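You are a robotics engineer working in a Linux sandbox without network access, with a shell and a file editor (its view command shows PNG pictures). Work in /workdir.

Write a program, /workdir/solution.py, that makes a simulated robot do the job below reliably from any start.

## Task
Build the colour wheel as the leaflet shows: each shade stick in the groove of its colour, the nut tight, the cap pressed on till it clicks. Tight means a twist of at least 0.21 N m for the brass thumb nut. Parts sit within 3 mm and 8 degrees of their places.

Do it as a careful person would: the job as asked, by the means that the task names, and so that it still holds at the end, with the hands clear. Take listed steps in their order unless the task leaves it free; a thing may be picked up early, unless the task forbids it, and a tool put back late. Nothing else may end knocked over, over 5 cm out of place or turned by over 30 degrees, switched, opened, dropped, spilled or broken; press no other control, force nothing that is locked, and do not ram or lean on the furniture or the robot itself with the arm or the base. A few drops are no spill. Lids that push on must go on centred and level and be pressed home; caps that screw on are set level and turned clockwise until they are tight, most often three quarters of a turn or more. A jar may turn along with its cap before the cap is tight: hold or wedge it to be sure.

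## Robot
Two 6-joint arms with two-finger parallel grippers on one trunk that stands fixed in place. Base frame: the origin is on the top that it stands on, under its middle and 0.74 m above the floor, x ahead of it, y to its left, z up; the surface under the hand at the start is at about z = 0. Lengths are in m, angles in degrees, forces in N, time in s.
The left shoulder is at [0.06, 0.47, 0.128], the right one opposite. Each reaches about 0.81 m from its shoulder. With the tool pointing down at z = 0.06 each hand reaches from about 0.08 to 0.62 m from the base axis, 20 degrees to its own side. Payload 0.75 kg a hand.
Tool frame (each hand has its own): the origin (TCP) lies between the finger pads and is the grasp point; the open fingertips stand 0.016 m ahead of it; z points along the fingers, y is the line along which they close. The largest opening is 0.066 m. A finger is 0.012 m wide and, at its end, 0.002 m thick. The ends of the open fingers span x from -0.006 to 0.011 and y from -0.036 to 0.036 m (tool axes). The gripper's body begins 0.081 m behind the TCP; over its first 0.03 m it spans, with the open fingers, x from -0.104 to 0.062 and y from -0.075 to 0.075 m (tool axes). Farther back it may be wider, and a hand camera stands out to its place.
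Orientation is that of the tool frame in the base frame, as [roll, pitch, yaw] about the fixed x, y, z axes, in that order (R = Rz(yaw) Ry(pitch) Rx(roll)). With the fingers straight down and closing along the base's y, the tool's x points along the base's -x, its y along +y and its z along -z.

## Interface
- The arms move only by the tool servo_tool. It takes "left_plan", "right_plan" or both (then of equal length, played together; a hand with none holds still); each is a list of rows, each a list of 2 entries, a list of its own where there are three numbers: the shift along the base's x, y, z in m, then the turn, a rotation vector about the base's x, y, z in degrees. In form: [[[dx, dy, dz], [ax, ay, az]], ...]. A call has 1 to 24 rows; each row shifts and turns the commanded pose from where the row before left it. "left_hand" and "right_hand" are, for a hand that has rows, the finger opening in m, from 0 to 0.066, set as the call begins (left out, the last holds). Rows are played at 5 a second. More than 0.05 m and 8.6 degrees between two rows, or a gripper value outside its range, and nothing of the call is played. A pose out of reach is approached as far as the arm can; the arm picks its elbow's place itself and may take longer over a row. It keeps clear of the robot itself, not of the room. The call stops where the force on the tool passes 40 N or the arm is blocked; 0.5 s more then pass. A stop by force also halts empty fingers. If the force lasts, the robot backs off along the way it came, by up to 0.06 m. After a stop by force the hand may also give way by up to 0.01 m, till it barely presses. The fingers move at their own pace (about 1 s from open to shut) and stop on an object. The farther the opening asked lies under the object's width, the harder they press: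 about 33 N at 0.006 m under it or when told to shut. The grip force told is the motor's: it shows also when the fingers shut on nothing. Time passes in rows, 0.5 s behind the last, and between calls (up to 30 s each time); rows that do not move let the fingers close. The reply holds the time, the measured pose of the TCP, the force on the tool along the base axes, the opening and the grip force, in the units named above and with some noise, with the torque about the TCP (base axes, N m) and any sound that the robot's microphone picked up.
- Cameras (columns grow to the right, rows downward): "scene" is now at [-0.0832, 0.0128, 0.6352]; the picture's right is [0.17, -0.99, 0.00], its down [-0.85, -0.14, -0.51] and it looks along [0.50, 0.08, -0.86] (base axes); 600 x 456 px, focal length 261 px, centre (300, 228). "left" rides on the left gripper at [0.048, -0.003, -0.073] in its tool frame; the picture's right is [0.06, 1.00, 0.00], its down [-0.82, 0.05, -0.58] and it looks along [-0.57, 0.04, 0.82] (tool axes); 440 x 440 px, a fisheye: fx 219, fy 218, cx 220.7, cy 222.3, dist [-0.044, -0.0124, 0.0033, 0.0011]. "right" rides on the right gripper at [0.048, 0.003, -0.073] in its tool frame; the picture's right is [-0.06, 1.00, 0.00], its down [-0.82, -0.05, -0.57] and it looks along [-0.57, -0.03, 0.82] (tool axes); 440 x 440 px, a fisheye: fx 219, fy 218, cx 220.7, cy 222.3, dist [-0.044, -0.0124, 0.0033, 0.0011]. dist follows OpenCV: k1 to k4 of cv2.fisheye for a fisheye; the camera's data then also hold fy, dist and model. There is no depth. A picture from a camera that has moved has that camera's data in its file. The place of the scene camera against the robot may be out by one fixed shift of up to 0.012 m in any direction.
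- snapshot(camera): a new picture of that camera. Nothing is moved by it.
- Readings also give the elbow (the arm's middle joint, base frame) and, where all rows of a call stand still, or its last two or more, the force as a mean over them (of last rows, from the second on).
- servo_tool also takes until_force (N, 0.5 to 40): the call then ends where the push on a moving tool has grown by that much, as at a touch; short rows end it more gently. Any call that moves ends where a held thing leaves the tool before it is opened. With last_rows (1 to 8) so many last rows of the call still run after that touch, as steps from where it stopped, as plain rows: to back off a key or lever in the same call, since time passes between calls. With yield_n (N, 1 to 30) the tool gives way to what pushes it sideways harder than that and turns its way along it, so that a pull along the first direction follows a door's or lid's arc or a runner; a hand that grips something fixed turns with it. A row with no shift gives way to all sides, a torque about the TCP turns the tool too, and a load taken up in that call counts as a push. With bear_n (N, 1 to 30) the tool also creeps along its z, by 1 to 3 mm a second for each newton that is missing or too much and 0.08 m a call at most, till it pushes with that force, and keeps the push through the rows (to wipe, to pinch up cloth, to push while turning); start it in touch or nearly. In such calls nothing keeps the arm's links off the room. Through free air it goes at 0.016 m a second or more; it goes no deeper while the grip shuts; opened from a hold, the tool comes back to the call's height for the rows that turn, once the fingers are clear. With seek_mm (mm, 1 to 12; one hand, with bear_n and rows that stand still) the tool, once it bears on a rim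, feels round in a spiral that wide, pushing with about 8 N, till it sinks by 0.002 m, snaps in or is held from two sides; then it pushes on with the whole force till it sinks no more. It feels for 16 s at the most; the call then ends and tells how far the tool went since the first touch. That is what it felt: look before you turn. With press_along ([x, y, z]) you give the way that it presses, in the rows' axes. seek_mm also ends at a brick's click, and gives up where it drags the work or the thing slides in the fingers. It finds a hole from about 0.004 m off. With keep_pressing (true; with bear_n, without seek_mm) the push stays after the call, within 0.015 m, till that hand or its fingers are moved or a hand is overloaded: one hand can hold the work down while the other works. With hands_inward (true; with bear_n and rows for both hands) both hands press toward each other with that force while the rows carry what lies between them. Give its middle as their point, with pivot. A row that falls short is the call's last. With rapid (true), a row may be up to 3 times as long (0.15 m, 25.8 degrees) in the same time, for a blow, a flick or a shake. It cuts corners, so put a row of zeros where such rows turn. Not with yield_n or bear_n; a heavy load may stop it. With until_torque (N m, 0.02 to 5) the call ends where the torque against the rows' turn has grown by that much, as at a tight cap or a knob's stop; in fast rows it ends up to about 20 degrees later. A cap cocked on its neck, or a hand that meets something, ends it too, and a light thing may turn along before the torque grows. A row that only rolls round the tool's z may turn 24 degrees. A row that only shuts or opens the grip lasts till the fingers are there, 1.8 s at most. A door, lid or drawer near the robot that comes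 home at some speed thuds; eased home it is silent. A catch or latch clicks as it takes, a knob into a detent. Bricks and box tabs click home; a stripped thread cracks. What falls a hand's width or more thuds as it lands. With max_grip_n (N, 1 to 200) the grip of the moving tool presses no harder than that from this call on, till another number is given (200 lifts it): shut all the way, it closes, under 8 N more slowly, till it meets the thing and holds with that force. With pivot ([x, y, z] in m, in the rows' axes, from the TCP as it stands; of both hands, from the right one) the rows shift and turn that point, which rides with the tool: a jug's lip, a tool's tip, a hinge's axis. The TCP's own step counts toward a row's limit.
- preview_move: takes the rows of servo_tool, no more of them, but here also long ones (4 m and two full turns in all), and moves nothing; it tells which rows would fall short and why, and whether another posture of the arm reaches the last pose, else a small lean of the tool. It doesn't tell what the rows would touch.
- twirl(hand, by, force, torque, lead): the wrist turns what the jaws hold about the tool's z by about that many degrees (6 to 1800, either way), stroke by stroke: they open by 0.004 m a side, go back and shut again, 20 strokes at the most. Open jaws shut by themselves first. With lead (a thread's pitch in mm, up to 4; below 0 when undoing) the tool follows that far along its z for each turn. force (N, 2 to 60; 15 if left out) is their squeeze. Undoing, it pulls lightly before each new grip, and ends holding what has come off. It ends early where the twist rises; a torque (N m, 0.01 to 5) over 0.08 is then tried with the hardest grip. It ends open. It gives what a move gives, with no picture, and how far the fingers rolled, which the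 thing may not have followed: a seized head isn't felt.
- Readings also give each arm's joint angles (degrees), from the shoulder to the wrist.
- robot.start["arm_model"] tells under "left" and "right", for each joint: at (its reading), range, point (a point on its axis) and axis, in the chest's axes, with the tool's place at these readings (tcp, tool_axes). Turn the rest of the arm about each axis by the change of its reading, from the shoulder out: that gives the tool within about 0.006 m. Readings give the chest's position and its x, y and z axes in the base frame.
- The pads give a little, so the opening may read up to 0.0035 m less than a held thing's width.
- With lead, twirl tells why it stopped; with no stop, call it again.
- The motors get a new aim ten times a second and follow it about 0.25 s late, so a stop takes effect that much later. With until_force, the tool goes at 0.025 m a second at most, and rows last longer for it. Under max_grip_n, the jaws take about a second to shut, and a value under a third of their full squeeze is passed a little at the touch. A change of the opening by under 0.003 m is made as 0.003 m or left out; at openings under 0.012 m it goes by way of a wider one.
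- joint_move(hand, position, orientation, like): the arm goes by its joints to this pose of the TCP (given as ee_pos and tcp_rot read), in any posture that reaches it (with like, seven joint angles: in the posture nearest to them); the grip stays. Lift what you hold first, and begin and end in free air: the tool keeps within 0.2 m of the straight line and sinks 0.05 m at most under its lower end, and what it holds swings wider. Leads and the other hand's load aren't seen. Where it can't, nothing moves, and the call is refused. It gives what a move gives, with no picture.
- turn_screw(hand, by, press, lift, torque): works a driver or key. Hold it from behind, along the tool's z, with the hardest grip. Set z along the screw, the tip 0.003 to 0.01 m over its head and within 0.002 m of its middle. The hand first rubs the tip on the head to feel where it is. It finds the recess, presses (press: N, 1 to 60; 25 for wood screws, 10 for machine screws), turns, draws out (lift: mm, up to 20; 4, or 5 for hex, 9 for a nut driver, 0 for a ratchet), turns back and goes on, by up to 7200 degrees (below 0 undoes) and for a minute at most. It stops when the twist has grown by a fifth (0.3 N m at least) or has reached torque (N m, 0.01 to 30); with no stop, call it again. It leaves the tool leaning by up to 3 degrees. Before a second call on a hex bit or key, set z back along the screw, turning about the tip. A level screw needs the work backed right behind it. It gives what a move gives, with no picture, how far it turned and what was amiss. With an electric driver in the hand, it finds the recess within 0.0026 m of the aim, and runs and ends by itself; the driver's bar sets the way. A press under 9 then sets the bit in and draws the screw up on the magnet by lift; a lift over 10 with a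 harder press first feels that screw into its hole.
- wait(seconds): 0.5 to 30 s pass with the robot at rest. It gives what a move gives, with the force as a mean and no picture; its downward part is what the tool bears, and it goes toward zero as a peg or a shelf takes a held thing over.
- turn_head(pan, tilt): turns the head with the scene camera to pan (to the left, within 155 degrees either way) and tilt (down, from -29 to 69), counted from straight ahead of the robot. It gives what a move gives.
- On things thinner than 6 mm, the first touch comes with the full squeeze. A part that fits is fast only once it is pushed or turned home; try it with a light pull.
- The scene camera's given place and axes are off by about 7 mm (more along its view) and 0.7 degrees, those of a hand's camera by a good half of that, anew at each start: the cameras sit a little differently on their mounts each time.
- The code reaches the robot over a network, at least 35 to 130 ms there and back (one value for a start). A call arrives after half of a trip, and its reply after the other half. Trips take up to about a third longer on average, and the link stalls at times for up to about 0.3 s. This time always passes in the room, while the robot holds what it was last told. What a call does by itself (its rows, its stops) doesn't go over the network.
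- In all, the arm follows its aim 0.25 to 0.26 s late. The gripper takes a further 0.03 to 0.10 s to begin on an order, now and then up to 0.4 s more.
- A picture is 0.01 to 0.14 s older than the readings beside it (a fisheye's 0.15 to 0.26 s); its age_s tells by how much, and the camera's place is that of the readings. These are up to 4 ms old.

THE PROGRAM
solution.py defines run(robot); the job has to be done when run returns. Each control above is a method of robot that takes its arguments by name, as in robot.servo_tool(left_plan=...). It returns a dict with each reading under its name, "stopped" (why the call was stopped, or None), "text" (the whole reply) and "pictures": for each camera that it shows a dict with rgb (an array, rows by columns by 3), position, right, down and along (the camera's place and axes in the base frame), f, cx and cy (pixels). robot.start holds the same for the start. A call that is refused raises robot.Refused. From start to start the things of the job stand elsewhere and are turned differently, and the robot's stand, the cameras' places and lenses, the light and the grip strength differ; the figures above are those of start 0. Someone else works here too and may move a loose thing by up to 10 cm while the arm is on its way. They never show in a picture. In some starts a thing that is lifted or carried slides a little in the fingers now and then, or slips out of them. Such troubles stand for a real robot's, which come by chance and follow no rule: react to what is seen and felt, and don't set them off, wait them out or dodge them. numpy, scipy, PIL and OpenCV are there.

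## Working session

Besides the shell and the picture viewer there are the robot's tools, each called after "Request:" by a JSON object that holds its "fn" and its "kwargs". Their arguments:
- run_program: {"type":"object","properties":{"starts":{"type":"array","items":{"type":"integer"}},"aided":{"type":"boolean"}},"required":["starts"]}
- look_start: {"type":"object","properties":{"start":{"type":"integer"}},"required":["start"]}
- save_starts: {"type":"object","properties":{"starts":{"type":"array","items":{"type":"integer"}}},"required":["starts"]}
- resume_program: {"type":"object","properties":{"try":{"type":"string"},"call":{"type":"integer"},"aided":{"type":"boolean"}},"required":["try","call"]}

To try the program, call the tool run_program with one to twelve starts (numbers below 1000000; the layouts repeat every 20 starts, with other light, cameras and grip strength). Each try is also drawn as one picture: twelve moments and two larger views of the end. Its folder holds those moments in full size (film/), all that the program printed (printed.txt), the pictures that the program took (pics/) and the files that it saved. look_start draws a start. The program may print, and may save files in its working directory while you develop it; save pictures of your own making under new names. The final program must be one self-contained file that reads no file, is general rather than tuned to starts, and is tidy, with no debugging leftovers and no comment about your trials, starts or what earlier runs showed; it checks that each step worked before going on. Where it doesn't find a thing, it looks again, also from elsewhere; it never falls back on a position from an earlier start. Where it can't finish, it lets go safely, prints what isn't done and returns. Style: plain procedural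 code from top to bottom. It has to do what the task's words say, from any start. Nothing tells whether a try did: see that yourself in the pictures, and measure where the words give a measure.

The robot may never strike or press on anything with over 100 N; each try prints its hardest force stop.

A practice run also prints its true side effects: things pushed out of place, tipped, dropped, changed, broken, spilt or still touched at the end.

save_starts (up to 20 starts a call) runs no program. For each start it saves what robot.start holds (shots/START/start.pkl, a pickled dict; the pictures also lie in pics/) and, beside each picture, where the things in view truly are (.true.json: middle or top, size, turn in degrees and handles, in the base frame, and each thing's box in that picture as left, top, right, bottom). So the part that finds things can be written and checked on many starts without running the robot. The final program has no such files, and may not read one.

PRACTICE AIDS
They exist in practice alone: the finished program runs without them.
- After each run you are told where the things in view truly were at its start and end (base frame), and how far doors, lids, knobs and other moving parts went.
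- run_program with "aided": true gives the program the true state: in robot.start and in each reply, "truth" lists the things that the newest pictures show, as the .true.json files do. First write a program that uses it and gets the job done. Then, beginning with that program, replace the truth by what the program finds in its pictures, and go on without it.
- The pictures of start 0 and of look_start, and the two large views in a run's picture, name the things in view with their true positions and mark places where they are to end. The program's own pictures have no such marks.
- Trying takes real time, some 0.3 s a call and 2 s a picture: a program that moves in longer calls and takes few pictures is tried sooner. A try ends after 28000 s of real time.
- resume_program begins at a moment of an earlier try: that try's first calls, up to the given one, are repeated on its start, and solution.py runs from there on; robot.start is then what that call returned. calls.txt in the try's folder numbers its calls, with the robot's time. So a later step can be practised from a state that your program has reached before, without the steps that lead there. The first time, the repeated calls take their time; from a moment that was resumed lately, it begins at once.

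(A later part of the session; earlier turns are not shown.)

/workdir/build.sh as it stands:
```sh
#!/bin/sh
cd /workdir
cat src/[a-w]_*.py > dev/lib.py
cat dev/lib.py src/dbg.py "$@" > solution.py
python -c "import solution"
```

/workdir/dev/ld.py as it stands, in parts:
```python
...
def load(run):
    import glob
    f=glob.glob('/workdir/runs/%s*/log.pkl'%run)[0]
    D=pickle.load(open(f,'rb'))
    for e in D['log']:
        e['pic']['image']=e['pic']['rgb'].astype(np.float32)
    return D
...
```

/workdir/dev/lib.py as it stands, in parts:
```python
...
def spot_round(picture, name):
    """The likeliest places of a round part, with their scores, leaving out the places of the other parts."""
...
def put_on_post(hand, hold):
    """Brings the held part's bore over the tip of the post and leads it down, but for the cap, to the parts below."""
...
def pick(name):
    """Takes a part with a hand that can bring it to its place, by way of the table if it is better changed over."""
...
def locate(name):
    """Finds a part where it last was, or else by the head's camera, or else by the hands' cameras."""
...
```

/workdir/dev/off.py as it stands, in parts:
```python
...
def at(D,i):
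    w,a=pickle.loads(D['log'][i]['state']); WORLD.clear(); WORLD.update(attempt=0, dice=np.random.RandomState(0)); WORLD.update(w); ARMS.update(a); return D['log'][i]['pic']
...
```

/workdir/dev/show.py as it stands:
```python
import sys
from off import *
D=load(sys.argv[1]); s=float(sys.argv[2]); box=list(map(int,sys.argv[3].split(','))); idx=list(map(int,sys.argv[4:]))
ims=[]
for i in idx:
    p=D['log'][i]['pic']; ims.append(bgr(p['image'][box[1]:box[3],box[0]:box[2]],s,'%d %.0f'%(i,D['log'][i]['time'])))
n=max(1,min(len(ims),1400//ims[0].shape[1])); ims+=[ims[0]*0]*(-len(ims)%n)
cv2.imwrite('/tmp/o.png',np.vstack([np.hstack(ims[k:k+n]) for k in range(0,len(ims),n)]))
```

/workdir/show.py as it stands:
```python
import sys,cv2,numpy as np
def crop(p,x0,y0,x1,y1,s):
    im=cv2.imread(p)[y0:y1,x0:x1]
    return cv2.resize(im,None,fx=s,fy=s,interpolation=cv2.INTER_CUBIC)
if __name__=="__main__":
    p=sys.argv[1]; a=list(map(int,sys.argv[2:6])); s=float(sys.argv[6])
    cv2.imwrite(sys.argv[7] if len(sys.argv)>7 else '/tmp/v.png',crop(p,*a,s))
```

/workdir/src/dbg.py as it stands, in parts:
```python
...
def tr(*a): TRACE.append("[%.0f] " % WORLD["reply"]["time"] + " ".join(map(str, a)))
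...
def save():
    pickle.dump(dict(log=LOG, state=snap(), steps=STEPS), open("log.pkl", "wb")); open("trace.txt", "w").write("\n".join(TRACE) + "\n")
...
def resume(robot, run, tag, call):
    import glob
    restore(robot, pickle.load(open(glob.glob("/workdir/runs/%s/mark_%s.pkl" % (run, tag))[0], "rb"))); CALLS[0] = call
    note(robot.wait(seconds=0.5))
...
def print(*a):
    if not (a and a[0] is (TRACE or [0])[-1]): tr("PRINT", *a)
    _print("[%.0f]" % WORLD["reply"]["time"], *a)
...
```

```bash
cd /workdir && cat runs/041_start117/printed.txt; awk '/BUILT washer/{f=1} f' runs/041_start117/trace.txt | grep -v "   wheel\|   step\|torque " | cut -c1-210 | head -110
```

```text
[717] Trouble with the washer: the washer is not in the fingers as it should be.
[750] Trouble with the nut: stopped in row 6 (left hand): the held thing left the tool.
[786] Trouble with the nut: stopped in row 6 (left hand): the held thing left the tool.
[921] Trouble with the nut: the nut is not on the post.
[967] Trouble with the nut: the nut is not on the post.
[1172] Trouble with the nut: stopped in row 4 (right hand): the force on the tool passed its limit at 40 N (the readings are from after the stop).
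[1390] Trouble with the nut: the nut is not to be found.
[1436] Trouble with the nut: the nut is not on the post.
[1484] Trouble with the nut: the nut is not on the post.
[1484] Stopped: the nut could not be put in its place. Not done: nut, cap.
[731] BUILT washer call 551
[734]   travel left [208.8  63.6  79.9] [180.    0.  138.7] err [ 0.2  0.9 -0.4] [-0.   0.2  0.1] F [  5.6 -13.   -0.6]
[734] look 142 left call 553
[734]    anyhow nut [194.8  75.3   8.4] [-0.1 -0.2  0. ] 0.9 True
[734]   INSPECT nut [193.   76.5   8. ] [0. 0. 0.] True
[734] PLAN nut 0.3 0.2 left [ 1.  -1.7 18.5] [180.   0. 120.]
[739]   travel left [195.8  73.6  61.9] [180.   0. 120.] err [0.3 0.4 0.7] [0.1 0.  0.1] F [  4.6 -14.   -1.2]
[739] look 143 left call 555
[739]    see nut [-0.1 -0.7 -0.2] [-0.2 -0.   0. ] at [194.7  74.6   8.2] [-0.2 -0.   0. ] share 0.88
[741] look 144 left call 558
[741]    see nut [ 0.2  0.3 -0. ] [-0.  -0.1  0. ] at [194.9  74.9   8.1] [-0.  -0.1  0. ] share 0.90
[745]    fingers 0.0 0.0273 15.9
[747] look 145 left call 563
[747]    see nut [0.1 0.4 1.1] [0.2 0.2 0. ] at [195.   75.7  24.5] [ 0.1  0.  -0.1] share 0.86
[747]    held [ 2.3  0.  17. ] [-179.7   -0.3  119.7] in seat [-122.3   74.1  -84.7] [ 0.2  0.3 -1. ]
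[750]    ! stopped in row 6 (left hand): the held thing left the tool; the commanded pose is now the measured one ['stopped in row 6 (left hand): the held thing left the tool; the commanded pose is now the meas
[750] PRINT Trouble with the nut: stopped in row 6 (left hand): the held thing left the tool.
[755]   travel left [240. 340. 230.] [180.   0. 180.] err [ 0.7 -0.4 -0.7] [ 0.   0.2 -0.1] F [ 6.9 -6.7  2.8]
[755] look 146 scene call 568
[760]   travel right [320.1   6.  179.8] [-180.    15.  -118.6] err [ 1.2 -0.3  1.7] [ 0.1 -0.3  0.2] F [ -8.8 -15.9  -6.7]
[760] look 147 right call 570
[760]    see nut None at None share 0.38
[760]    misplaced nut [inf inf inf inf]
[764]   travel right [ 240. -340.  230.] [180.   0. 180.] err [-0.8 -0.8 -0.5] [ 0.  -0.  -0.1] F [6.3 5.2 3.3]
[764] look 148 scene call 572
[768]   travel left [191.5 101.   79.9] [180.    0.  109.6] err [-0.1 -0.4 -0.6] [ 0.2 -0.   0.1] F [-2.8 10.9 -0.4]
[768] look 149 left call 574
[768]    anyhow nut [183.  118.8   5.8] [-0.1 -0.   0. ] 0.65 True
[768]   INSPECT nut [184. 120.   8.] [0. 0. 0.] True
[768] PLAN nut 0.6 0.3 left [-1.4 -1.4 18.5] [180.   0.  45.]
[776]   travel left [181.6 117.4  59.3] [180.   0.  45.] err [ 0.2  0.2 -0.1] [ 0.1 -0.   0.1] F [ 2.2 -2.3  4.7]
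[776] look 150 left call 577
[776]    see nut [0.  0.2 0.2] [-0.1  0.1 -0. ] at [183.  119.1   6. ] [-0.1  0.1 -0. ] share 0.57
[778] look 151 left call 580
[778]    see nut [-0.4 -0.  -1.1] [-0.1 -0.   0. ] at [182.7 119.1   4.9] [-0.1 -0.  -0. ] share 0.68
[784]    fingers 0.0 0.0279 15.4
[786]    ! stopped in row 6 (left hand): the held thing left the tool; the commanded pose is now the measured one ['stopped in row 6 (left hand): the held thing left the tool; the commanded pose is now the meas
[786] PRINT Trouble with the nut: stopped in row 6 (left hand): the held thing left the tool.
[788]    fingers 0.016 0.0161 0.1
[797]   travel left [240. 340. 230.] [180.   0. 180.] err [ 1.5 -0.1  0.1] [-0.1  0.   0.2] F [ 0.  -1.9 -6.7]
[797] look 152 scene call 593
[802]   travel left [318.7   0.1 184.9] [180.  15.  89.] err [ 0.2 -0.5  1. ] [-0.5 -0.1 -0.1] F [-8.9 15.6 -6.1]
[802] look 153 left call 595
[802]    see nut None at None share 0.31
[802]    misplaced nut [inf inf inf inf]
[806]   travel left [240. 340. 230.] [180.   0. 180.] err [-0.4 -0.8  0.1] [0.1 0.  0.2] F [ 7.3 -6.3  4.3]
[806] look 154 scene call 597
[811]   travel left [171.3 102.5  79.9] [180.    0.   49.5] err [0.2 0.9 0.9] [ 0.1 -0.  -0. ] F [-2.4 10.9  0.1]
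[811] look 155 left call 599
[811]    anyhow nut [164.2 109.3  22.3] [ 179.1   80.6 -179.1] 0.34 False
[811]   INSPECT nut [184.  118.5   8. ] [0. 0. 0.] False
[819]   travel left [420.9 456.8  71.9] [180.    0.  149.4] err [0.4 0.7 1.7] [-0.1 -0.1  0.1] F [-0.9  0.   3. ]
[819] look 156 left call 602
[819]    anyhow nut [390.9 461.9  15. ] [178.7  83.4 -58.7] 0.38 False
[819]   INSPECT nut [403.  466.5   0. ] [0. 0. 0.] False
[826]   travel left [318.4 184.5 160.5] [180.    0.  132.1] err [0.1 0.1 0.2] [-0.   0.2 -0.3] F [-6.8  8.8 -5. ]
[826] look 157 left call 605
[830]   travel left [197.5  21.7 109.3] [180.    0.   48.6] err [-0.  -0.8  1.1] [-0.1  0.   0. ] F [-3.  14.2 -2.1]
[830] look 158 left call 607
[830]    anyhow nut [205.5  28.6   7.1] [0. 0. 0.] 0.74 True
[830]   INSPECT nut [206.5  33.    8. ] [0. 0. 0.] True
[830] PLAN nut 6.2 0.4 right [-4.8  1.3 17.3] [180. -20. -15.]
[839]   travel left [240. 340. 230.] [180.   0. 180.] err [ 0.5  0.3 -0.7] [ 0.  -0.1 -0.1] F [ 3.5 -3.3  0. ]
[846]   travel right [200.7  29.9  59.3] [180. -20. -15.] err [-0.4  0.4 -0.6] [0.  0.1 0.2] F [0.6 3.8 4.3]
[846] look 159 right call 611
[846]    see nut [-0.8 -0.5 -1.3] [-0.  -0.1  0. ] at [204.7  28.1   5.7] [-0.  -0.1  0. ] share 0.80
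[848] look 160 right call 614
[848]    see nut [ 0.1 -0.1 -0.7] [-0. -0.  0.] at [204.8  28.    5. ] [-0. -0.  0.] share 0.73
[854]    fingers 0.0 0.0295 15.7
[856] look 161 right call 621
[856]    see nut [ 0.  -0.6 -0.3] [-0.4 -1.3  0. ] at [204.4  27.5  18.7] [-0.6 -1.3 -0.1] share 0.67
[856]    held [-1.8  0.4 20.2] [-175.2  -18.1  -15.7] in seat [-113.7   25.8  -90.7] [-0.6 -1.  -1. ]
[866]   travel right [309.6   6.1 170. ] [-179.9  -19.   -14.1] err [ 1.2 -1.   2.4] [ 0.1 -0.4 -0.2] F [ 8.9 22.1  4.1]
[866] look 162 right call 625
[866]    see nut [ 0.8 -0.   0.1] [-0.3 -3.6  0. ] at [313.7   5.6 148. ] [-0.5 -3.5  1.1] share 0.66
[866]    held [-1.1  0.2 20.3] [-175.6  -14.5  -15.4] in seat [-4.2  2.  38.2] [-0.4 -3.2  0.2]
[866] look 163 right call 626
[866]    see nut [ 0.5 -0.1  0.2] [-0.8 -2.3  0. ] at [314.2   5.5 148.2] [-1.3 -5.8  1.1] share 0.73
[866]    held [-0.5  0.2 20.3] [-176.4  -12.2  -15.3] in seat [-3.7  1.8 38.4] [-1.2 -5.5  0.2]
[872] look 164 right call 633
[872]    see nut [-0.2  0.1 -0.1] [0.5 1.6 0. ] at [316.7   3.2 139.7] [0.4 1.6 0.8] share 0.70
[872]    held [-0.7  0.2 20.3] [-175.9  -13.9  -15.4] in seat [-1.3 -0.5 29.8] [ 0.5  1.8 -0.1]
[874] look 165 right call 636
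[874]    see nut [-0.4  0.2 -0.3] [1.4 1.4 0. ] at [317.1   3.1 128. ] [1.3 1.5 1. ] share 0.64
[874]    held [-1.2  0.1 20.5] [-174.4  -15.3  -15.5] in seat [-0.9 -0.6 18.2] [1.4 1.7 0.1]
[877]    fingers 0.044 0.0443 0.0
[879] look 166 right call 641
[879]    see nut [-0.2 -0.  -7.2] [ 0.1 -1.3 -0. ] at [317.3   3.3 106.6] [ 0.1 -1.5  0.9] share 0.80
[879]    misplaced nut [ 0.18 -2.75  1.34  0.  ]
[887]   travel right [ 240. -340.  230.] [180.   0. 180.] err [-0.5 -0.5 -0.4] [ 0.1  0.2 -0.3] F [6.1 5.3 3.4]
[891]   travel left [318.    3.7 159.8] [-179.8   -0.1  -91. ] err [0.3 0.8 1.5] [-0.1 -0.2 -0.1] F [-11.1  19.5  -7.4]
[891] look 167 left call 646
[891]    see nut [-0.3 -0.5 -4.7] [1.5 0.3 0. ] at [317.7   3.5 109.7] [1.4 0.1 0.9] share 0.52
[891]    misplaced nut [ 0.6  -0.19  1.49  0.  ]
[895]    fingers 0.0 0.0267 33.0
[897]    bear 13 [  7.2 -12.8  15.7] depth 13
[912]    fingers 0.044 0.0437 0.1
[921] look 168 left call 659
[921]    see nut None at None share 0.43
[921]    misplaced nut [inf inf inf inf]
[921] PRINT Trouble with the nut: the nut is not on the post.
[927]   travel left [240. 340. 230.] [180.   0. 180.] err [ 0.5 -1.2  0.6] [0.  0.  0.1] F [ 6.6 -5.5  2.7]
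[927] look 169 scene call 663
[932]   travel right [320.1   6.  179.8] [-180.    15.  -118.6] err [-0.1  1.2  1.8] [ 0.1 -0.3 -0.1] F [ -8.1 -15.6  -6.8]
[932] look 170 right call 665
[932]    see nut [ 0.3 -0.7 -8.5] [ 1.5 -1.  -0. ] at [318.5   2.9 105.6] [ 1.4 -1.3  0.9] share 0.74
[932]    misplaced nut [ 0.75 -3.98  1.84  0.  ]
[936]   travel right [ 240. -340.  230.] [180.   0. 180.] err [-0.8  0.1 -0.1] [-0.1  0.2 -0.2] F [6.5 5.5 2.2]
[940]   travel left [318.    3.7 159.8] [-179.8   -0.1  -91. ] err [1.2 0.1 0.9] [-0.1  0.   0. ] F [-10.2  19.7  -7. ]
[940] look 171 left call 668
```

```bash
cd /workdir/dev && python show.py 041_start117 1.6 80,80,360,360 144 145 149 151 155 158 161 166 168 && sed -n 560,592p ../runs/041_start117/calls.txt | cut -c1-260
```

```text
560 743.0 s wait
561 744.8 s servo_tool
562 746.6 s servo_tool
563 746.6 s snapshot
564 749.7 s servo_tool
565 750.6 s joint_move
566 751.4 s joint_move
567 754.6 s servo_tool
568 754.7 s snapshot
569 760.5 s servo_tool
570 760.5 s snapshot
571 764.3 s servo_tool
572 764.4 s snapshot
573 768.0 s servo_tool
574 768.0 s snapshot
575 774.5 s servo_tool
576 775.9 s servo_tool
577 776.0 s snapshot
578 777.0 s joint_move
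579 778.1 s wait
580 778.2 s snapshot
581 779.1 s joint_move
582 780.2 s wait
583 781.0 s joint_move
584 782.1 s wait
585 784.0 s servo_tool
586 786.3 s servo_tool
587 787.1 s joint_move
588 788.3 s servo_tool
589 790.3 s servo_tool
590 791.1 s joint_move
591 792.1 s servo_tool
592 796.7 s servo_tool
```

View /tmp/o.png

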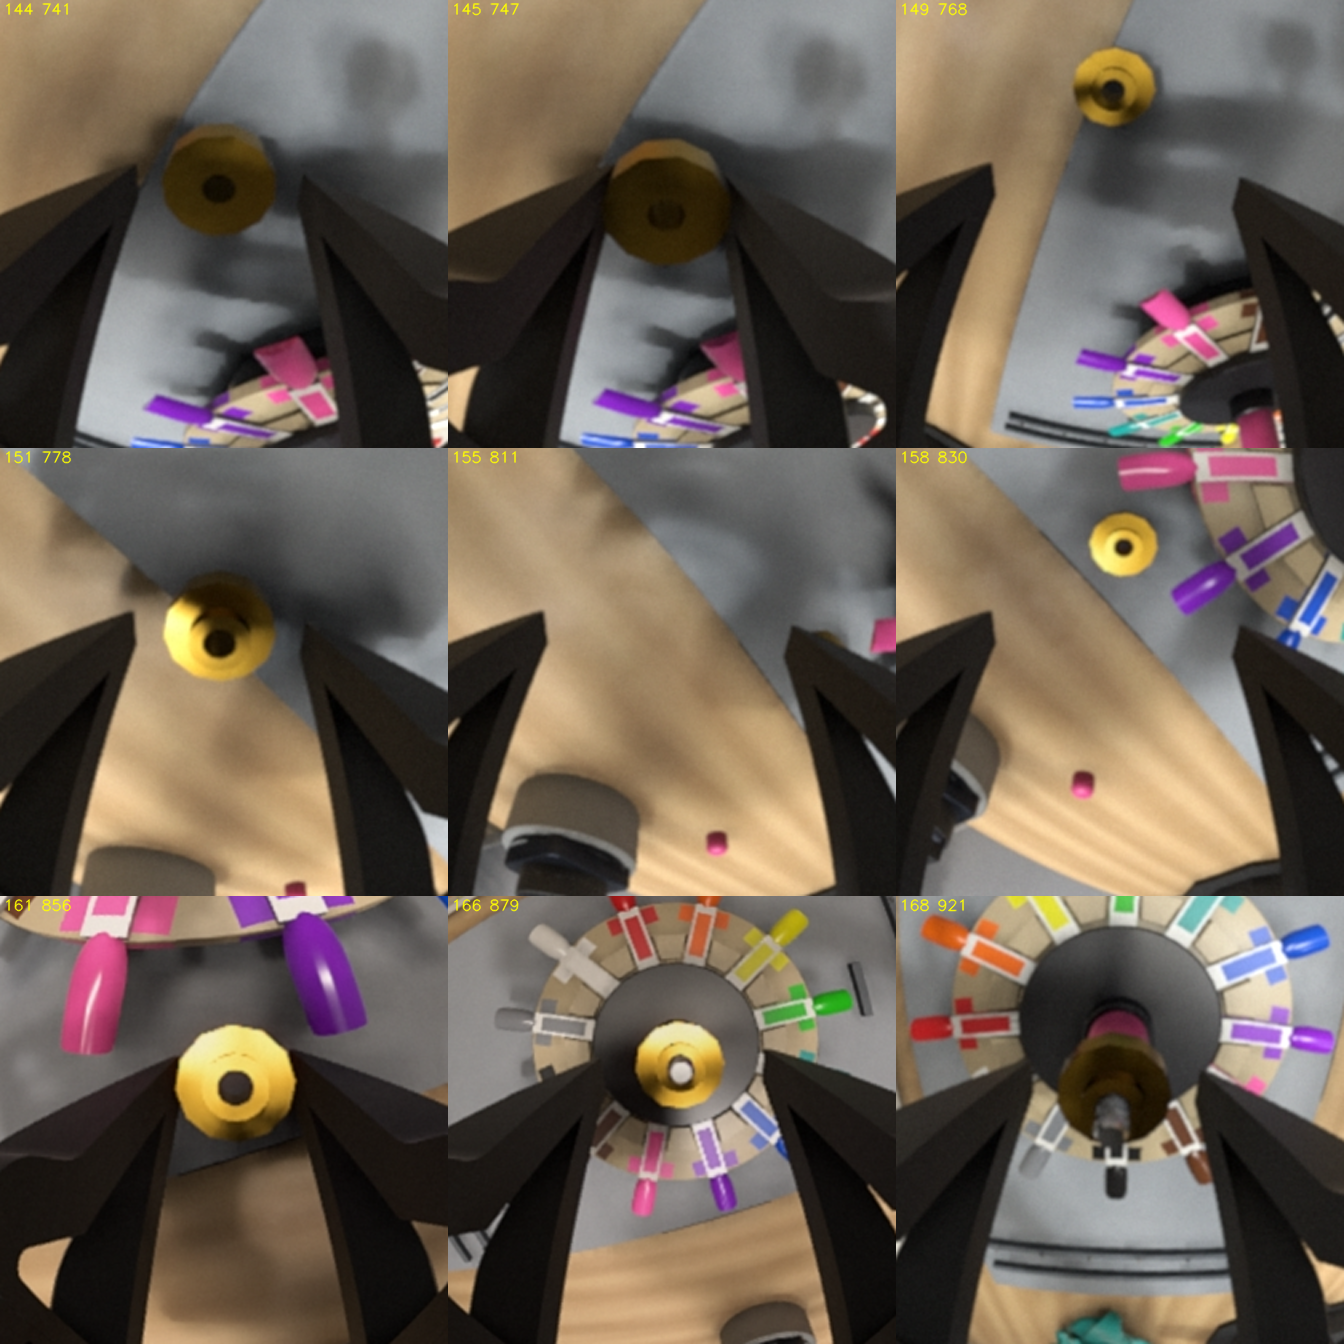

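```bash
cd /workdir && grep -l "left the tool" runs/*/printed.txt; ls -d runs/* | wc -l; for d in runs/039* runs/040* runs/041*; do echo "$d: $(grep -c Trouble $d/printed.txt)"; grep Trouble $d/printed.txt | cut -c1-140; done; ls runs/041_start117; grep -n "slid\|slip" -r runs/*/printed.txt | head
```

```text
runs/009_start0/printed.txt
runs/028_start0/printed.txt
runs/041_start115/printed.txt
runs/041_start117/printed.txt
runs/041_start119/printed.txt
77
runs/039_start100: 0
runs/039_start102: 0
runs/039_start105: 9
[316] Trouble with the teal stick: the teal stick is not where it was.
[620] Trouble with the white stick: the white stick is not where it was.
[651] Trouble with the white stick: no hand can bring the white stick to its place.
[694] Trouble with the white stick: no hand can bring the white stick to its place.
[741] Trouble with the white stick: no hand can bring the white stick to its place.
[791] Trouble with the white stick: no hand can bring the white stick to its place.
[839] Trouble with the white stick: the white stick is not where it was.
[870] Trouble with the white stick: no hand can bring the white stick to its place.
[932] Trouble with the white stick: the white stick is not where it was.
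runs/039_start108: 1
[671] Trouble with the sleeve: the sleeve is not seen in its place.
runs/039_start111: 2
[936] Trouble with the nut: the nut is not on the post.
[1152] Trouble with the cap: the cap does not go on.
runs/039_start114: 1
[544] Trouble with the white stick: the white stick is not where it was.
runs/040_start101: 0
runs/040_start103: 8
[596] Trouble with the cover: the left hand finds no clear way.
[598] Trouble with the cover: the left hand finds no clear way.
[603] Trouble with the cover: the left hand finds no clear way.
[612] Trouble with the cover: the left hand finds no clear way.
[622] Trouble with the cover: the left hand finds no clear way.
[706] Trouble with the cover: stopped (left hand): the force on the tool passed its limit at 40 N (the readings are from after the stop).
[714] Trouble with the cover: no hand gets a view.
[718] Trouble with the cover: no hand gets a view.
runs/040_start104: 1
[556] Trouble with the white stick: the white stick is not seen in its place.
runs/040_start106: 1
[632] Trouble with the cover: stopped (left hand): the force on the tool passed its limit at 52 N (the readings are from after the stop).
runs/040_start107: 0
runs/040_start109: 1
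[805] Trouble with the sleeve: the sleeve is not seen in its place.
runs/040_start110: 0
runs/040_start131: 0
runs/041_start112: 0
runs/041_start113: 1
[751] Trouble with the washer: the washer is not seen in its place.
runs/041_start115: 4
[693] Trouble with the washer: a pose is out of the right arm's reach.
[1056] Trouble with the nut: stopped in row 3 (right hand): the held thing left the tool.
[1113] Trouble with the nut: stopped (left hand): the held thing left the tool.
[1170] Trouble with the nut: stopped (left hand): the held thing left the tool.
runs/041_start116: 0
runs/041_start117: 9
[717] Trouble with the washer: the washer is not in the fingers as it should be.
[750] Trouble with the nut: stopped in row 6 (left hand): the held thing left the tool.
[786] Trouble with the nut: stopped in row 6 (left hand): the held thing left the tool.
[921] Trouble with the nut: the nut is not on the post.
[967] Trouble with the nut: the nut is not on the post.
[1172] Trouble with the nut: stopped in row 4 (right hand): the force on the tool passed its limit at 40 N (the readings are from after the 
[1390] Trouble with the nut: the nut is not to be found.
[1436] Trouble with the nut: the nut is not on the post.
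[1484] Trouble with the nut: the nut is not on the post.
runs/041_start118: 1
[716] Trouble with the washer: the washer is not seen in its place.
runs/041_start119: 2
[697] Trouble with the cover: the cover is not seen in its place.
[1113] Trouble with the nut: stopped (right hand): the held thing left the tool.
runs/041_start123: 0
runs/041_start125: 0
calls.txt
film
film.png
log.pkl
mark_black.pkl
mark_blue.pkl
mark_brown.pkl
mark_cover.pkl
mark_green.pkl
mark_grey.pkl
mark_orange.pkl
mark_pink.pkl
mark_purple.pkl
mark_ready.pkl
mark_red.pkl
mark_sleeve.pkl
mark_teal.pkl
mark_washer.pkl
mark_white.pkl
mark_yellow.pkl
pics
printed.txt
solution.py
trace.txt
```

```bash
cd /workdir && grep "^\[750\]\|^\[786\]\|^\[75[0-9]\].*!\|^\[78[0-9]\].*!" runs/041_start117/trace.txt | cut -c1-500; cat > src/x8.py <<'E'
_sf = set_fingers
def set_fingers(h, o, **k):
    if "max_grip_n" in k: k["max_grip_n"] = 200
    return _sf(h, o, **k)
def run(robot):
    try:
        resume(robot, "041_start117", "washer", 551)
        locate("nut"); hand, hold = pick("nut")
        put_on_post(hand, hold)
    except Exception:
        traceback.print_exc()
    tr("END"); save()
E
./build.sh src/x8.py; python - <<'E'
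import pickle
s=pickle.load(open('/workdir/shots/0/start.pkl','rb'))
for h in ('left','right'):
    m=s['arm_model'][h]; print(h, m['range'], m['at'], m['axis'], m['point'])
E
```

```text
[750]    ! stopped in row 6 (left hand): the held thing left the tool; the commanded pose is now the measured one ['stopped in row 6 (left hand): the held thing left the tool; the commanded pose is now the measured one']
[750] PRINT Trouble with the nut: stopped in row 6 (left hand): the held thing left the tool.
[786]    ! stopped in row 6 (left hand): the held thing left the tool; the commanded pose is now the measured one ['stopped in row 6 (left hand): the held thing left the tool; the commanded pose is now the measured one']
[786] PRINT Trouble with the nut: stopped in row 6 (left hand): the held thing left the tool.
left [[-175.0, 175.0], [-104.0, 70.0], [0.0, 0.0], [2.0, 178.0], [-175.0, 175.0], [-105.0, 126.0], [-175.0, 175.0]] [52.42, 20.55, 0.0, 60.19, 0.14, 99.93, 52.31] [[0.0, 0.0, -1.0], [0.7925, 0.6099, 0.0], [0.0, 0.0, 0.0], [0.7925, 0.6099, 0.0], [-0.6019, 0.7822, -0.161], [0.7927, 0.6096, -0.0023], [0.0089, -0.0077, 0.9999]] [[0.06, 0.47, -0.048], [0.06, 0.47, 0.0], [0.06, 0.47, 0.0], [0.1582, 0.3424, 0.26], [0.2786, 0.1859, 0.2922], [0.3388, 0.1077, 0.3083], [0.3379, 0.1085, 0.2036]]
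right [[-175.0, 175.0], [-104.0, 70.0], [0.0, 0.0], [2.0, 178.0], [-175.0, 175.0], [-105.0, 126.0], [-175.0, 175.0]] [39.69, 3.66, 0.0, 83.79, -0.05, 93.18, 39.61] [[0.0, 0.0, 1.0], [-0.6387, 0.7695, 0.0], [0.0, 0.0, 0.0], [-0.6387, 0.7695, 0.0], [0.7687, 0.638, 0.0443], [-0.6386, 0.7695, -0.0009], [-0.0081, -0.0078, -0.9999]] [[0.06, -0.47, -0.048], [0.06, -0.47, 0.0], [0.06, -0.47, 0.0], [0.1205, -0.4198, 0.2956], [0.2742, -0.2922, 0.3045], [0.3511, -0.2284, 0.3089], [0.3503, -0.2292, 0.2042]]
```

Request:
{"fn": "resume_program", "kwargs": {"try": "041_start117", "call": 551}}

```text
start 117: the program ran to its end; ended at 755 s after 16 calls; force stops 0; side effects: none; picture: runs/042_start117/film.png
truly, at the start (base frame, m): wheel stand middle [0.317, 0.002, 0.071], turned -89.0 degrees; red shade stick middle [0.337, 0.254, 0.019], turned 91.0 degrees; orange shade stick middle [0.386, -0.225, 0.019], turned -89.0 degrees; yellow shade stick middle [0.205, 0.252, 0.019], turned 91.0 degrees; green shade stick middle [0.254, -0.226, 0.019], turned -89.0 degrees; teal shade stick middle [0.425, 0.255, 0.019], turned 91.0 degrees; blue shade stick middle [0.298, -0.226, 0.019], turned -89.0 degrees; purple shade stick middle [0.249, 0.253, 0.019], turned 91.0 degrees; pink shade stick middle [0.43, -0.224, 0.019], turned -89.0 degrees; brown shade stick middle [0.21, -0.227, 0.019], turned -89.0 degrees; black shade stick middle [0.381, 0.254, 0.019], turned 91.0 degrees; grey shade stick middle [0.342, -0.225, 0.019], turned -89.0 degrees; white shade stick middle [0.293, 0.253, 0.019], turned 91.0 degrees; black wheel cover middle [0.386, 0.15, 0.019], turned -89.0 degrees; pink grip sleeve middle [0.425, -0.043, 0.026], turned -97.0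 degrees; wide washer middle [0.319, -0.136, 0.017], turned -89.0 degrees
truly, at the end (base frame, m): wheel stand middle [0.317, 0.002, 0.071], turned -89.0 degrees; red shade stick middle [0.384, 0.003, 0.048], turned 2.0 degrees; orange shade stick middle [0.375, -0.03, 0.048], turned -30.0 degrees; yellow shade stick middle [0.351, -0.055, 0.048], turned -59.0 degrees; green shade stick middle [0.317, -0.064, 0.048], turned -91.0 degrees; teal shade stick middle [0.285, -0.056, 0.048], turned -118.0 degrees; blue shade stick middle [0.26, -0.032, 0.048], turned -149.0 degrees; purple shade stick middle [0.251, 0.002, 0.048], turned -179.0 degrees; pink shade stick middle [0.259, 0.035, 0.048], turned 151.0 degrees; brown shade stick middle [0.283, 0.059, 0.048], turned 121.0 degrees; black shade stick middle [0.317, 0.069, 0.048], turned 91.0 degrees; grey shade stick middle [0.349, 0.06, 0.048], turned 61.0 degrees; white shade stick middle [0.374, 0.036, 0.048], turned 31.0 degrees; black wheel cover middle [0.317, 0.002, 0.06], turned 2.0 degrees; pink grip sleeve middle [0.317, 0.003, 0.088], turned -37.0 degrees; wide washer middle [0.317, 0.002, 0.107], turned -25.0 degrees
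Traceback (most recent call last):
  File "solution.py", line 1903, in run
    put_on_post(hand, hold)
    ~~~~~~~~~~~^^^^^^^^^^^^
  File "solution.py", line 1511, in put_on_post
    travel(hand, viewpoint(hand, name, above))
    ~~~~~~^^^^^^^^^^^^^^^^^^^^^^^^^^^^^^^^^^^^
  File "solution.py", line 1821, in g
    r = f(*a, **k); after(r, *a, **k); return r
  File "solution.py", line 960, in travel
    follow(hand, leg, opening=opening if leg is legs[0] else None, rest=2 * (leg is legs[-1]))
    ~~~~~~^^^^^^^^^^^^^^^^^^^^^^^^^^^^^^^^^^^^^^^^^^^^^^^^^^^^^^^^^^^^^^^^^^^^^^^^^^^^^^^^^^^^
  File "solution.py", line 243, in follow
    return play(hand, [forward(hand, q + lag(hand, q, way))[0] for q, way in zip(path, ways[:1] + ways)], **options)
  File "solution.py", line 1821, in g
    r = f(*a, **k); after(r, *a, **k); return r
  File "solution.py", line 209, in play
    raise Trouble((reply["stopped"] or "the %s arm fell short" % hand).split(";")[0])
<run_path>.Trouble: stopped in row 6 (left hand): the held thing left the tool
```

```bash
cd /workdir && awk '/^\[940\]/{f=1} /^\[1200\]/{f=0} f' runs/041_start117/trace.txt | grep -v "   wheel\|torque \|look \|INSPECT" | cut -c1-170 | head -70; cat src/c_cam.py | sed -n 1,156p
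```

```text
[940]   travel left [318.    3.7 159.8] [-179.8   -0.1  -91. ] err [1.2 0.1 0.9] [-0.1  0.   0. ] F [-10.2  19.7  -7. ]
[940]    see nut [  0.3  -0.3 -10.1] [-0.1 -0.4  0. ] at [318.7   3.7 104.2] [-0.1 -0.5  0.8] share 0.67
[940]    misplaced nut [ 0.44 -5.6   0.42  0.  ]
[942]    step err [-0.2 -0.2 -0.2] [0.1 0.  0.1] F [ 11.5 -20.    3.5]
[944]    fingers 0.0 0.0288 32.9
[947]    bear 13 [  6.7 -10.5  14.2] depth 11
[958]    fingers 0.044 0.044 0.1
[967]    see nut None at None share 0.43
[967]    misplaced nut [inf inf inf inf]
[967] PRINT Trouble with the nut: the nut is not on the post.
[974]   travel left [240. 340. 230.] [180.   0. 180.] err [-0.1 -0.2  0.3] [-0.1  0.1 -0.2] F [ 6.7 -6.6  4.1]
[979]   travel left [312.1  15.9 183.6] [180.  30. 119.] err [ 0.7 -1.5  1.4] [-0.2  0.1 -0.2] F [-6.1 10.9 -2.7]
[979]    see nut None at None share 0.44
[979]    misplaced nut [inf inf inf inf]
[983]   travel left [240. 340. 230.] [180.   0. 180.] err [ 0.9 -0.3  1.3] [0.  0.2 0.1] F [ 7.  -6.   3.7]
[988]   travel left [484.5 496.7  67.4] [-180.   -10.  -148.6] err [-0.1 -0.3  0.9] [ 0.  -0.1  0.1] F [ 0.3 -0.6  4.6]
[988]    anyhow nut [483.7 474.   -0.3] [-0.  0.  0.] 0.08 True
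[995]   travel left [417.9 455.2  71.9] [180.    0.  149.2] err [-0.6 -0.2  0.4] [-0.2  0.1 -0.1] F [1.9 0.4 5.3]
[995]    anyhow nut [375.9 459.7  17.1] [ 177.4   85.1 -177.3] 0.4 False
[1001]   travel left [318.4 184.5 160.5] [180.    0.  132.1] err [-0.1 -1.3  0.8] [ 0.   0.2 -0.2] F [-7.8  9.7 -3.8]
[1007]   travel left [452.  150.4  71.9] [180.    0.   22.9] err [ 0.3 -0.2  0.3] [-0.  -0.1  0.2] F [-9.5  7.5  0.2]
[1007]    anyhow nut [468.9 174.1  14.6] [ 179.9   85.5 -179.9] 0.44 True
[1015]   travel left [240. 340. 230.] [180.   0. 180.] err [-0.  -0.6  0.5] [-0.3 -0.2  0. ] F [ 6.2 -6.7  3.3]
[1020]   travel right [193.5 -67.8  71. ] [ 180.   -10.  -108.3] err [0.2 0.2 0.2] [-0.1  0.1  0.1] F [0.2 0.9 4. ]
[1020]    anyhow nut [176.9 -93.1  22.7] [ 179.4   88.6 -179.4] 0.33 False
[1025]   travel right [ 317.3 -156.6  155.7] [-180.     0.  -129.3] err [0.2 0.1 0.9] [ 0.2 -0.  -0.2] F [-0.6 -0.7 -6.7]
[1030]   travel right [ 444.  -111.3   63. ] [180.  -10.  -19.7] err [0.3 0.2 2.7] [ 0.2 -0.1 -0. ] F [ 0.1 -0.3  2.7]
[1030]    anyhow nut [ 469.1 -131.2   13.8] [ 0.1 85.6 -0.1] 0.35 True
[1040]   travel right [372.1 -59.  104.5] [180.    0.  174.1] err [ 0.3 -0.2  0.5] [-0.2  0.  -0. ] F [12.6 15.6  2.3]
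[1040]    anyhow nut [347.2 -55.2  30. ] [-1.1 86.9 31.1] 0.4 True
[1046]   travel right [ 240. -340.  230.] [180.   0. 180.] err [-1.5  0.1 -0.7] [-0.1  0.1  0.1] F [6.1 4.8 3.5]
[1049]   travel left [188.3  94.  160.5] [-180.     0.   108.8] err [0.3 0.5 2.1] [-0.  0.  0.] F [-3.9 11.8 -2.7]
[1056]   travel left [444.5   5.3  81.7] [180.   30.  160.2] err [ 0.8 -0.9  1.9] [-0.2 -0.2  0.2] F [ 0.8 -2.5  3.5]
[1056]    anyhow nut [436.6  16.3   4.6] [0. 0. 0.] 0.25 False
[1062]   travel left [240. 340. 230.] [180.   0. 180.] err [ 1.2 -1.6  0.3] [-0.1 -0.1  0. ] F [ 4.4 -5.6  1.2]
[1068]   travel right [  30.  -145.1   70. ] [180.   15.  -25.1] err [ 0.1 -0.1 -0.5] [-0.1  0.   0.1] F [-0.3  2.5  5.8]
[1068]    anyhow nut [  48.7 -147.4   13.9] [  2.7  19.4 150. ] 0.35 True
[1077]   travel right [ 240. -340.  230.] [180.   0. 180.] err [ 0.2  0.4 -0.5] [0.1 0.2 0. ] F [-5.8 -3.  -7.3]
[1081]   travel left [178.6 -25.6 155.2] [180.   15.  103.4] err [ 0.9 -0.7  0.8] [-0.1  0.2 -0.1] F [-2.6 14.4 -3.6]
[1085]   travel left [240. 340. 230.] [180.   0. 180.] err [1.1 0.9 0. ] [-0.3 -0.2  0.1] F [ 6.2 -6.7  4.1]
[1092]   travel right [  33.3 -181.3   67.1] [180.    0.    1.6] err [ 0.7  0.2 -0.4] [ 0.1 -0.  -0.1] F [0.2 1.3 5.9]
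[1092]    anyhow nut [  28.7 -201.4    1. ] [ 0.1 -0.1 -0. ] 0.36 True
[1099]   travel right [  26.5 -179.4   67.1] [180.    0.  -83.3] err [-0.1  0.2 -0.2] [ 0.1 -0.  -0.3] F [ 0.5 -9.4  0.8]
[1099]    anyhow nut [  37.8 -215.7   12.4] [ -0.1  87.1 120. ] 0.28 True
[1106]   travel right [ 240. -340.  230.] [180.   0. 180.] err [ 0.8  0.5 -0.5] [ 0.   0.2 -0.2] F [-5.5 -2.8 -6.6]
[1110]   travel left [428.5 153.8 155.2] [-180.    15.    75.2] err [ 2.3 -1.1  1.4] [-0.5  0.1  0. ] F [-10.9   7.7  -3.6]
[1113]   travel left [442.1 212.9  75.4] [180.  -10.   59.9] err [-0.1  0.4  0.3] [-0.  -0.   0.1] F [ 3.2 -2.3  4.9]
[1113]    anyhow nut [439.7 237.6  27.5] [ 179.3   88.7 -179.3] 0.42 False
[1117]   travel left [463.8 186.4 101.3] [180.    0.   26.4] err [ 0.7 -0.9  0.5] [0.1 0.3 0. ] F [-13.7   8.5  -2.7]
[1117]    anyhow nut [498.6 210.4   0.3] [0. 0. 0.] 0.45 False
[1125]   travel left [240. 340. 230.] [180.   0. 180.] err [ 1.8 -1.2  0.2] [-0.4 -0.1  0.2] F [ 7.6 -6.   4.4]
[1128]   travel right [ 389.8 -116.1  150.1] [-180.    15.  -132.9] err [ 0.5  0.6 -0. ] [ 0.1 -0.3 -0. ] F [-5.9 -8.1 -1.4]
[1131]   travel right [345.8 -48.1 104.5] [180.    0.  -65.3] err [-0.3  1.2  0.4] [ 0.2 -0.2 -0. ] F [-4.  -5.3  1.1]
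[1131]    anyhow nut [338.4 -48.4  23.8] [-0.5 88.3 30.4] 0.78 True
[1138]   travel right [ 454.9 -157.7   67.1] [180.    0.    7.2] err [0.  0.6 0.6] [ 0.  -0.1 -0.3] F [2.6 1.7 4.2]
[1138]    anyhow nut [ 471.9 -147.7   21.9] [ 179.7   84.4 -179.7] 0.38 True
[1148]   travel right [ 240. -340.  230.] [180.   0. 180.] err [0.  1.7 0.3] [-0.2  0.3 -0.1] F [6.  5.3 1.5]
[1150]   travel left [268.2 325.2 160.5] [180.   0. 175.] err [ 0.2 -0.7  0. ] [-0.4 -0.   0.1] F [-0.6 -0.5  5.9]
[1153]   travel left [458.5 156.5  83.1] [-180.    15.  -158.6] err [ 1.2 -0.   0.8] [ 0.1 -0.5  0. ] F [-10.   10.6  -2. ]
[1153]    anyhow nut [468.4 163.5   9.4] [-0.1  0.1 -0. ] 0.27 True
[1159]   travel left [452.5  77.5  83.1] [-180.   15.  135.] err [ 1.  -0.6  0.7] [-0.5  0.2  0.1] F [-10.7  12.2  -0.8]
[1159]    anyhow nut [455.7  72.1   8.7] [0.1 0.  0. ] 0.25 True
[1165]   travel left [240. 340. 230.] [180.   0. 180.] err [ 1.3 -1.  -0.7] [-0.1 -0.1  0.1] F [ 6.9 -6.3  3.9]
[1168]   travel right [ 267.1 -296.6  155.7] [-180.     0.  -139.9] err [0.2 0.6 0.4] [ 0.  -0.1  0.3] F [-0.4 -0.3  4.6]
[1172]    ! stopped in row 4 (right hand): the force on the tool passed its limit at 40 N (the readings are from after the stop); the commanded pose is now the measured o
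[1172] PRINT Trouble with the nut: stopped in row 4 (right hand): the force on the tool passed its limit at 40 N (the readings are from after the stop).
[1176]   travel right [ 240. -340.  230.] [180.   0. 180.] err [-0.3  1.1  0.7] [ 0.   0.1 -0.2] F [ 1.7 -0.6 -6.9]
[1181]   travel left [320.4   0.9 184.9] [180.  15. 119.] err [ 0.2 -0.8  0.6] [-0.   0.  -0.1] F [-7.2 15.3 -6.2]
[1181]    see nut None at None share 0.45
[1181]    misplaced nut [inf inf inf inf]

# ---------------------------------------------------------------- cameras

def camera_pose(picture):
    axes = np.array([picture["right"], picture["down"], picture["along"]]).T
    return frame(Rotation.from_matrix(axes).as_matrix(), picture["position"])


def look(camera):
    """A new picture, with the camera's calibrated pose."""
    picture = dict(WORLD["robot"].snapshot(camera=camera)["pictures"][camera])
    picture.update(image=picture["rgb"].astype(np.float32), pose=camera_pose(picture))
    if camera in HANDS:
        picture.update(hand=camera, q=ARMS[camera]["q"], opening=float(reading(camera, "gripper_width")),
                       pose=hand_pose(camera) @ ARMS[camera]["mount"])
    return picture


def project(picture, points):
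    """Pixels of points given in the camera's frame."""
    x, y, z = np.moveaxis(np.asarray(points, float), -1, 0)
    if "dist" in picture:
        radius = np.hypot(x, y) + 1e-12
        angle = np.arctan2(radius, z)
        scale = angle * np.polyval(np.r_[picture["dist"][::-1], 1], np.minimum(angle, 1.3) ** 2) / radius
    else:
        scale = 1 / np.maximum(z, 1e-6)
    return np.stack([x * scale * picture["f"] + picture["cx"], y * scale * picture.get("fy", picture["f"]) + picture["cy"]], -1)


def pixels(picture, points):
    """Pixels of points given in the base frame."""
    return project(picture, apply(inverse(picture["pose"]), points))


def rays(picture, uv):
    """Lines of sight of pixels, in the camera's frame."""
    uv = np.asarray(uv, float)
    x, y = (uv[..., 0] - picture["cx"]) / picture["f"], (uv[..., 1] - picture["cy"]) / picture.get("fy", picture["f"])
    if "dist" not in picture:
        return unit(np.stack([x, y, np.ones_like(x)], -1))
    angle = radius = np.hypot(x, y) + 1e-12
    for _ in range(8):
        angle = radius / np.polyval(np.r_[picture["dist"][::-1], 1], np.minimum(angle, 1.3) ** 2)
    return np.stack([x / radius * np.sin(angle), y / radius * np.sin(angle), np.cos(angle)], -1)


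def sample(image, uv):
    where = [uv[..., 1].ravel(), uv[..., 0].ravel()]
    layers = [map_coordinates(image[..., c], where, order=1, mode="nearest") for c in range(image.shape[2])]
    return np.stack(layers, -1).reshape(uv.shape[:-1] + (-1,))


def tint(rgb):
    """Two hue coordinates that shadows hardly change, and a weak measure of brightness."""
    red, green, blue = np.moveaxis(np.asarray(rgb, np.float32), -1, 0)
    total = red + green + blue + 30
    return np.stack([(red - green) / total, (blue - 0.5 * (red + green)) / total, 0.08 * np.log(total)], -1)


def tone(rgb):
    """Colours on a scale where light and colour cast only add a constant, with hue counting for more than brightness."""
    logs = np.log(np.asarray(rgb, np.float32) + 20)
    return logs - 0.6 * logs.mean(-1, keepdims=True)


def plan_view(picture, plane, half_x, half_y, cell):
    """The picture laid flat on a plane (rows along its x), and the base-frame point of each cell."""
    grid = np.stack(np.meshgrid(np.arange(-half_x, half_x + cell / 2, cell), np.arange(-half_y, half_y + cell / 2, cell), 0.0,
                                indexing="ij"), -1)[:, :, 0]
    points = apply(plane, grid)
    uv = pixels(picture, points).astype(np.float32)
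    return cv2.remap(picture["image"], uv[..., 0], uv[..., 1], cv2.INTER_LINEAR), points


def likeness(tints, uv, expected):
    """Correlation between the tints at sets of pixels and the expected ones."""
    rows, columns = tints.shape[:2]
    seen = tints[np.clip(np.rint(uv[..., 1]).astype(int), 0, rows - 1), np.clip(np.rint(uv[..., 0]).astype(int), 0, columns - 1)]
    seen, expected = seen - seen.mean(-2, keepdims=True), expected - expected.mean(0)
    return (seen * expected).sum((-1, -2)) / np.sqrt((seen ** 2).sum((-1, -2)) * (expected ** 2).sum() + 1e-9)


def in_view(picture, uv):
    rows, columns = picture["image"].shape[:2]
    if "dist" in picture:
        return np.hypot(uv[..., 0] - picture["cx"], uv[..., 1] - picture["cy"]) < 0.48 * rows
    return (uv > 1).all(-1) & (uv[..., 0] < columns - 2) & (uv[..., 1] < rows - 2)


def rough_fit(picture, scale, pose, spots, colours, reach, spread):
    """Moves a pose (in the camera's frame), first by up to reach pixels, to where its spots show these colours."""
    image = cv2.GaussianBlur(scale(picture["image"]), (0, 0), 1.0)
    uv = project(picture, apply(pose, spots))
    keep = in_view(picture, uv)
    if keep.sum() < 25:
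        return pose
    spots, expected, uv = spots[keep], scale(colours)[keep], uv[keep]
    steps = np.arange(-reach, reach + 1, 2.0)
    shifts = np.stack(np.meshgrid(steps, steps), -1).reshape(-1, 2)
    shift = shifts[likeness(image, uv + shifts[:, None], expected).argmax()]
    pose = nudge(np.r_[0, 0, 0, np.cross(rays(picture, uv.mean(0)), rays(picture, uv.mean(0) + shift))]) @ pose
    dice = np.random.RandomState(0)
    for size in (1, 1, 0.7, 0.5, 0.35, 0.25):
        tries = dice.randn(300, 6) * spread * size
        moved = np.einsum("nij,pj->npi", Rotation.from_rotvec(tries[:, 3:]).as_matrix(), spots) + tries[:, None, :3]
        scores = likeness(image, project(picture, apply(pose, moved)), expected)
        pose = pose @ nudge(tries[np.argsort(-scores)[:6]].mean(0))
    return pose


def edge_normals(picture, pose, points, along, outward):
    """Pixels of model edge points and the outward normals of their edges in the picture."""
    uv = project(picture, apply(pose, points))
    tangent = project(picture, apply(pose, points + 1e-4 * along)) - uv
    normal = unit(np.c_[tangent[:, 1], -tangent[:, 0]])
    return uv, normal * np.sign((normal * (project(picture, apply(pose, points + 1e-4 * outward)) - uv)).sum(1))[:, None]


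def sharpen_edges(picture, uv, normal, offset, width=2.0):
    """Moves each offset to where the colour is half way between the edge's two sides."""
    for _ in range(2):
        run = sample(picture["image"], uv[:, None] + (offset[:, None] + np.linspace(-width, width, 9))[..., None] * normal[:, None])
        step = run[:, 0] - run[:, -1]
        share = ((run - run[:, -1:]) * step[:, None]).sum(2) / ((step ** 2).sum(1)[:, None] + 1e-6)
        offset = offset + np.clip((share[:, 1:-1].sum(1) + 0.5) * width / 4 - width, -1, 1)
    return uv + offset[:, None] * normal


def colour_edges(picture, uv, normal, inside, outside, reach):
    """Looks along each normal for the step from the inside colour to the outside one."""
    offsets = np.arange(-reach - 1.5, reach + 1.51, 0.5)
    run = tint(sample(picture["image"], uv[:, None] + offsets[None, :, None] * normal[:, None]))
    inside, outside, offsets = tint(inside)[:, None], tint(outside)[:, None], offsets[3:-3]
    misfit = np.linalg.norm(run[:, :-6] - run[:, 6:] - inside + outside, axis=2) / np.linalg.norm(inside - outside, axis=2)
    stray = np.linalg.norm((run[:, :-6] - inside)[..., :2], axis=2) + np.linalg.norm((run[:, 6:] - outside)[..., :2], axis=2)
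    best = np.argmin(misfit + stray + 0.02 * np.abs(offsets), 1)
    each = np.arange(len(uv))
    return sharpen_edges(picture, uv, normal, offsets[best]), (misfit[each, best] < 0.65) & (stray[each, best] < 0.3)


def fit_edges(picture, pose, points, uv, normal, scale, prior, spread):
    """Robust fit of a pose (in the camera's frame) to edge points; returns it, the misses and the information."""
    def misses(p):
        return ((project(picture, apply(p, points)) - uv) * normal).sum(1)

    stiffness = np.diag((0.5 / np.asarray(spread)) ** 2)
    for _ in range(4):
        miss = misses(pose)
        slope = np.array([(misses(pose @ nudge(1e-5 * e)) - miss) / 1e-5 for e in np.eye(6)]).T
        weight = 1 / (1 + (miss / scale) ** 2) ** 2
        information = slope.T @ (slope * weight[:, None])
        drift = gap(inverse(prior) @ pose, np.eye(4))
        pose = pose @ nudge(-np.linalg.solve(information + stiffness, slope.T @ (weight * miss) + stiffness @ drift))
    return pose, misses(pose), information / 0.5 ** 2
```

```bash
cd /workdir && grep -n "^\[116[5-9]\]\|^\[117[0-6]\]" runs/041_start117/trace.txt | cut -c1-200; cd dev; cat > /tmp/a.py <<'E'
import sys; sys.path.insert(0,'/workdir/dev')
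from off import *
D=load('041_start117')
i=max(k for k,e in enumerate(D['log']) if e['time']<1169)
p=at(D,i); print(i, D['log'][i]['time'])
for s,T in spot_round(p,'nut'): print(round(s,2),T[:3,3])
j=max(k for k,e in enumerate(D['log']) if e['camera']=='scene' and k<i)
cv2.imwrite('/tmp/o.png',np.hstack([bgr(D['log'][j]['pic']['image'][:440],1.3,'scene'),bgr(p['image'],1.3,'hand')]))
E
python /tmp/a.py
```

```text
992:[1165]   travel left [240. 340. 230.] [180.   0. 180.] err [ 1.3 -1.  -0.7] [-0.1 -0.1  0.1] F [ 6.9 -6.3  3.9]
993:[1168]   travel right [ 267.1 -296.6  155.7] [-180.     0.  -139.9] err [0.2 0.6 0.4] [ 0.  -0.1  0.3] F [-0.4 -0.3  4.6]
994:[1168] look 199 right call 768
995:[1172]    ! stopped in row 4 (right hand): the force on the tool passed its limit at 40 N (the readings are from after the stop); the commanded pose is now the measured one ['stopped in row 4 (rig
996:[1172] PRINT Trouble with the nut: stopped in row 4 (right hand): the force on the tool passed its limit at 40 N (the readings are from after the stop).
997:[1176]   travel right [ 240. -340.  230.] [180.   0. 180.] err [-0.3  1.1  0.7] [ 0.   0.1 -0.2] F [ 1.7 -0.6 -6.9]
998:[1176] look 200 scene call 774
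199 1167.6
0.97 [ 0.45 -0.29  0.  ]
0.66 [ 0.42 -0.29  0.  ]
0.62 [ 0.37 -0.04  0.01]
0.57 [ 0.36 -0.33  0.  ]
```

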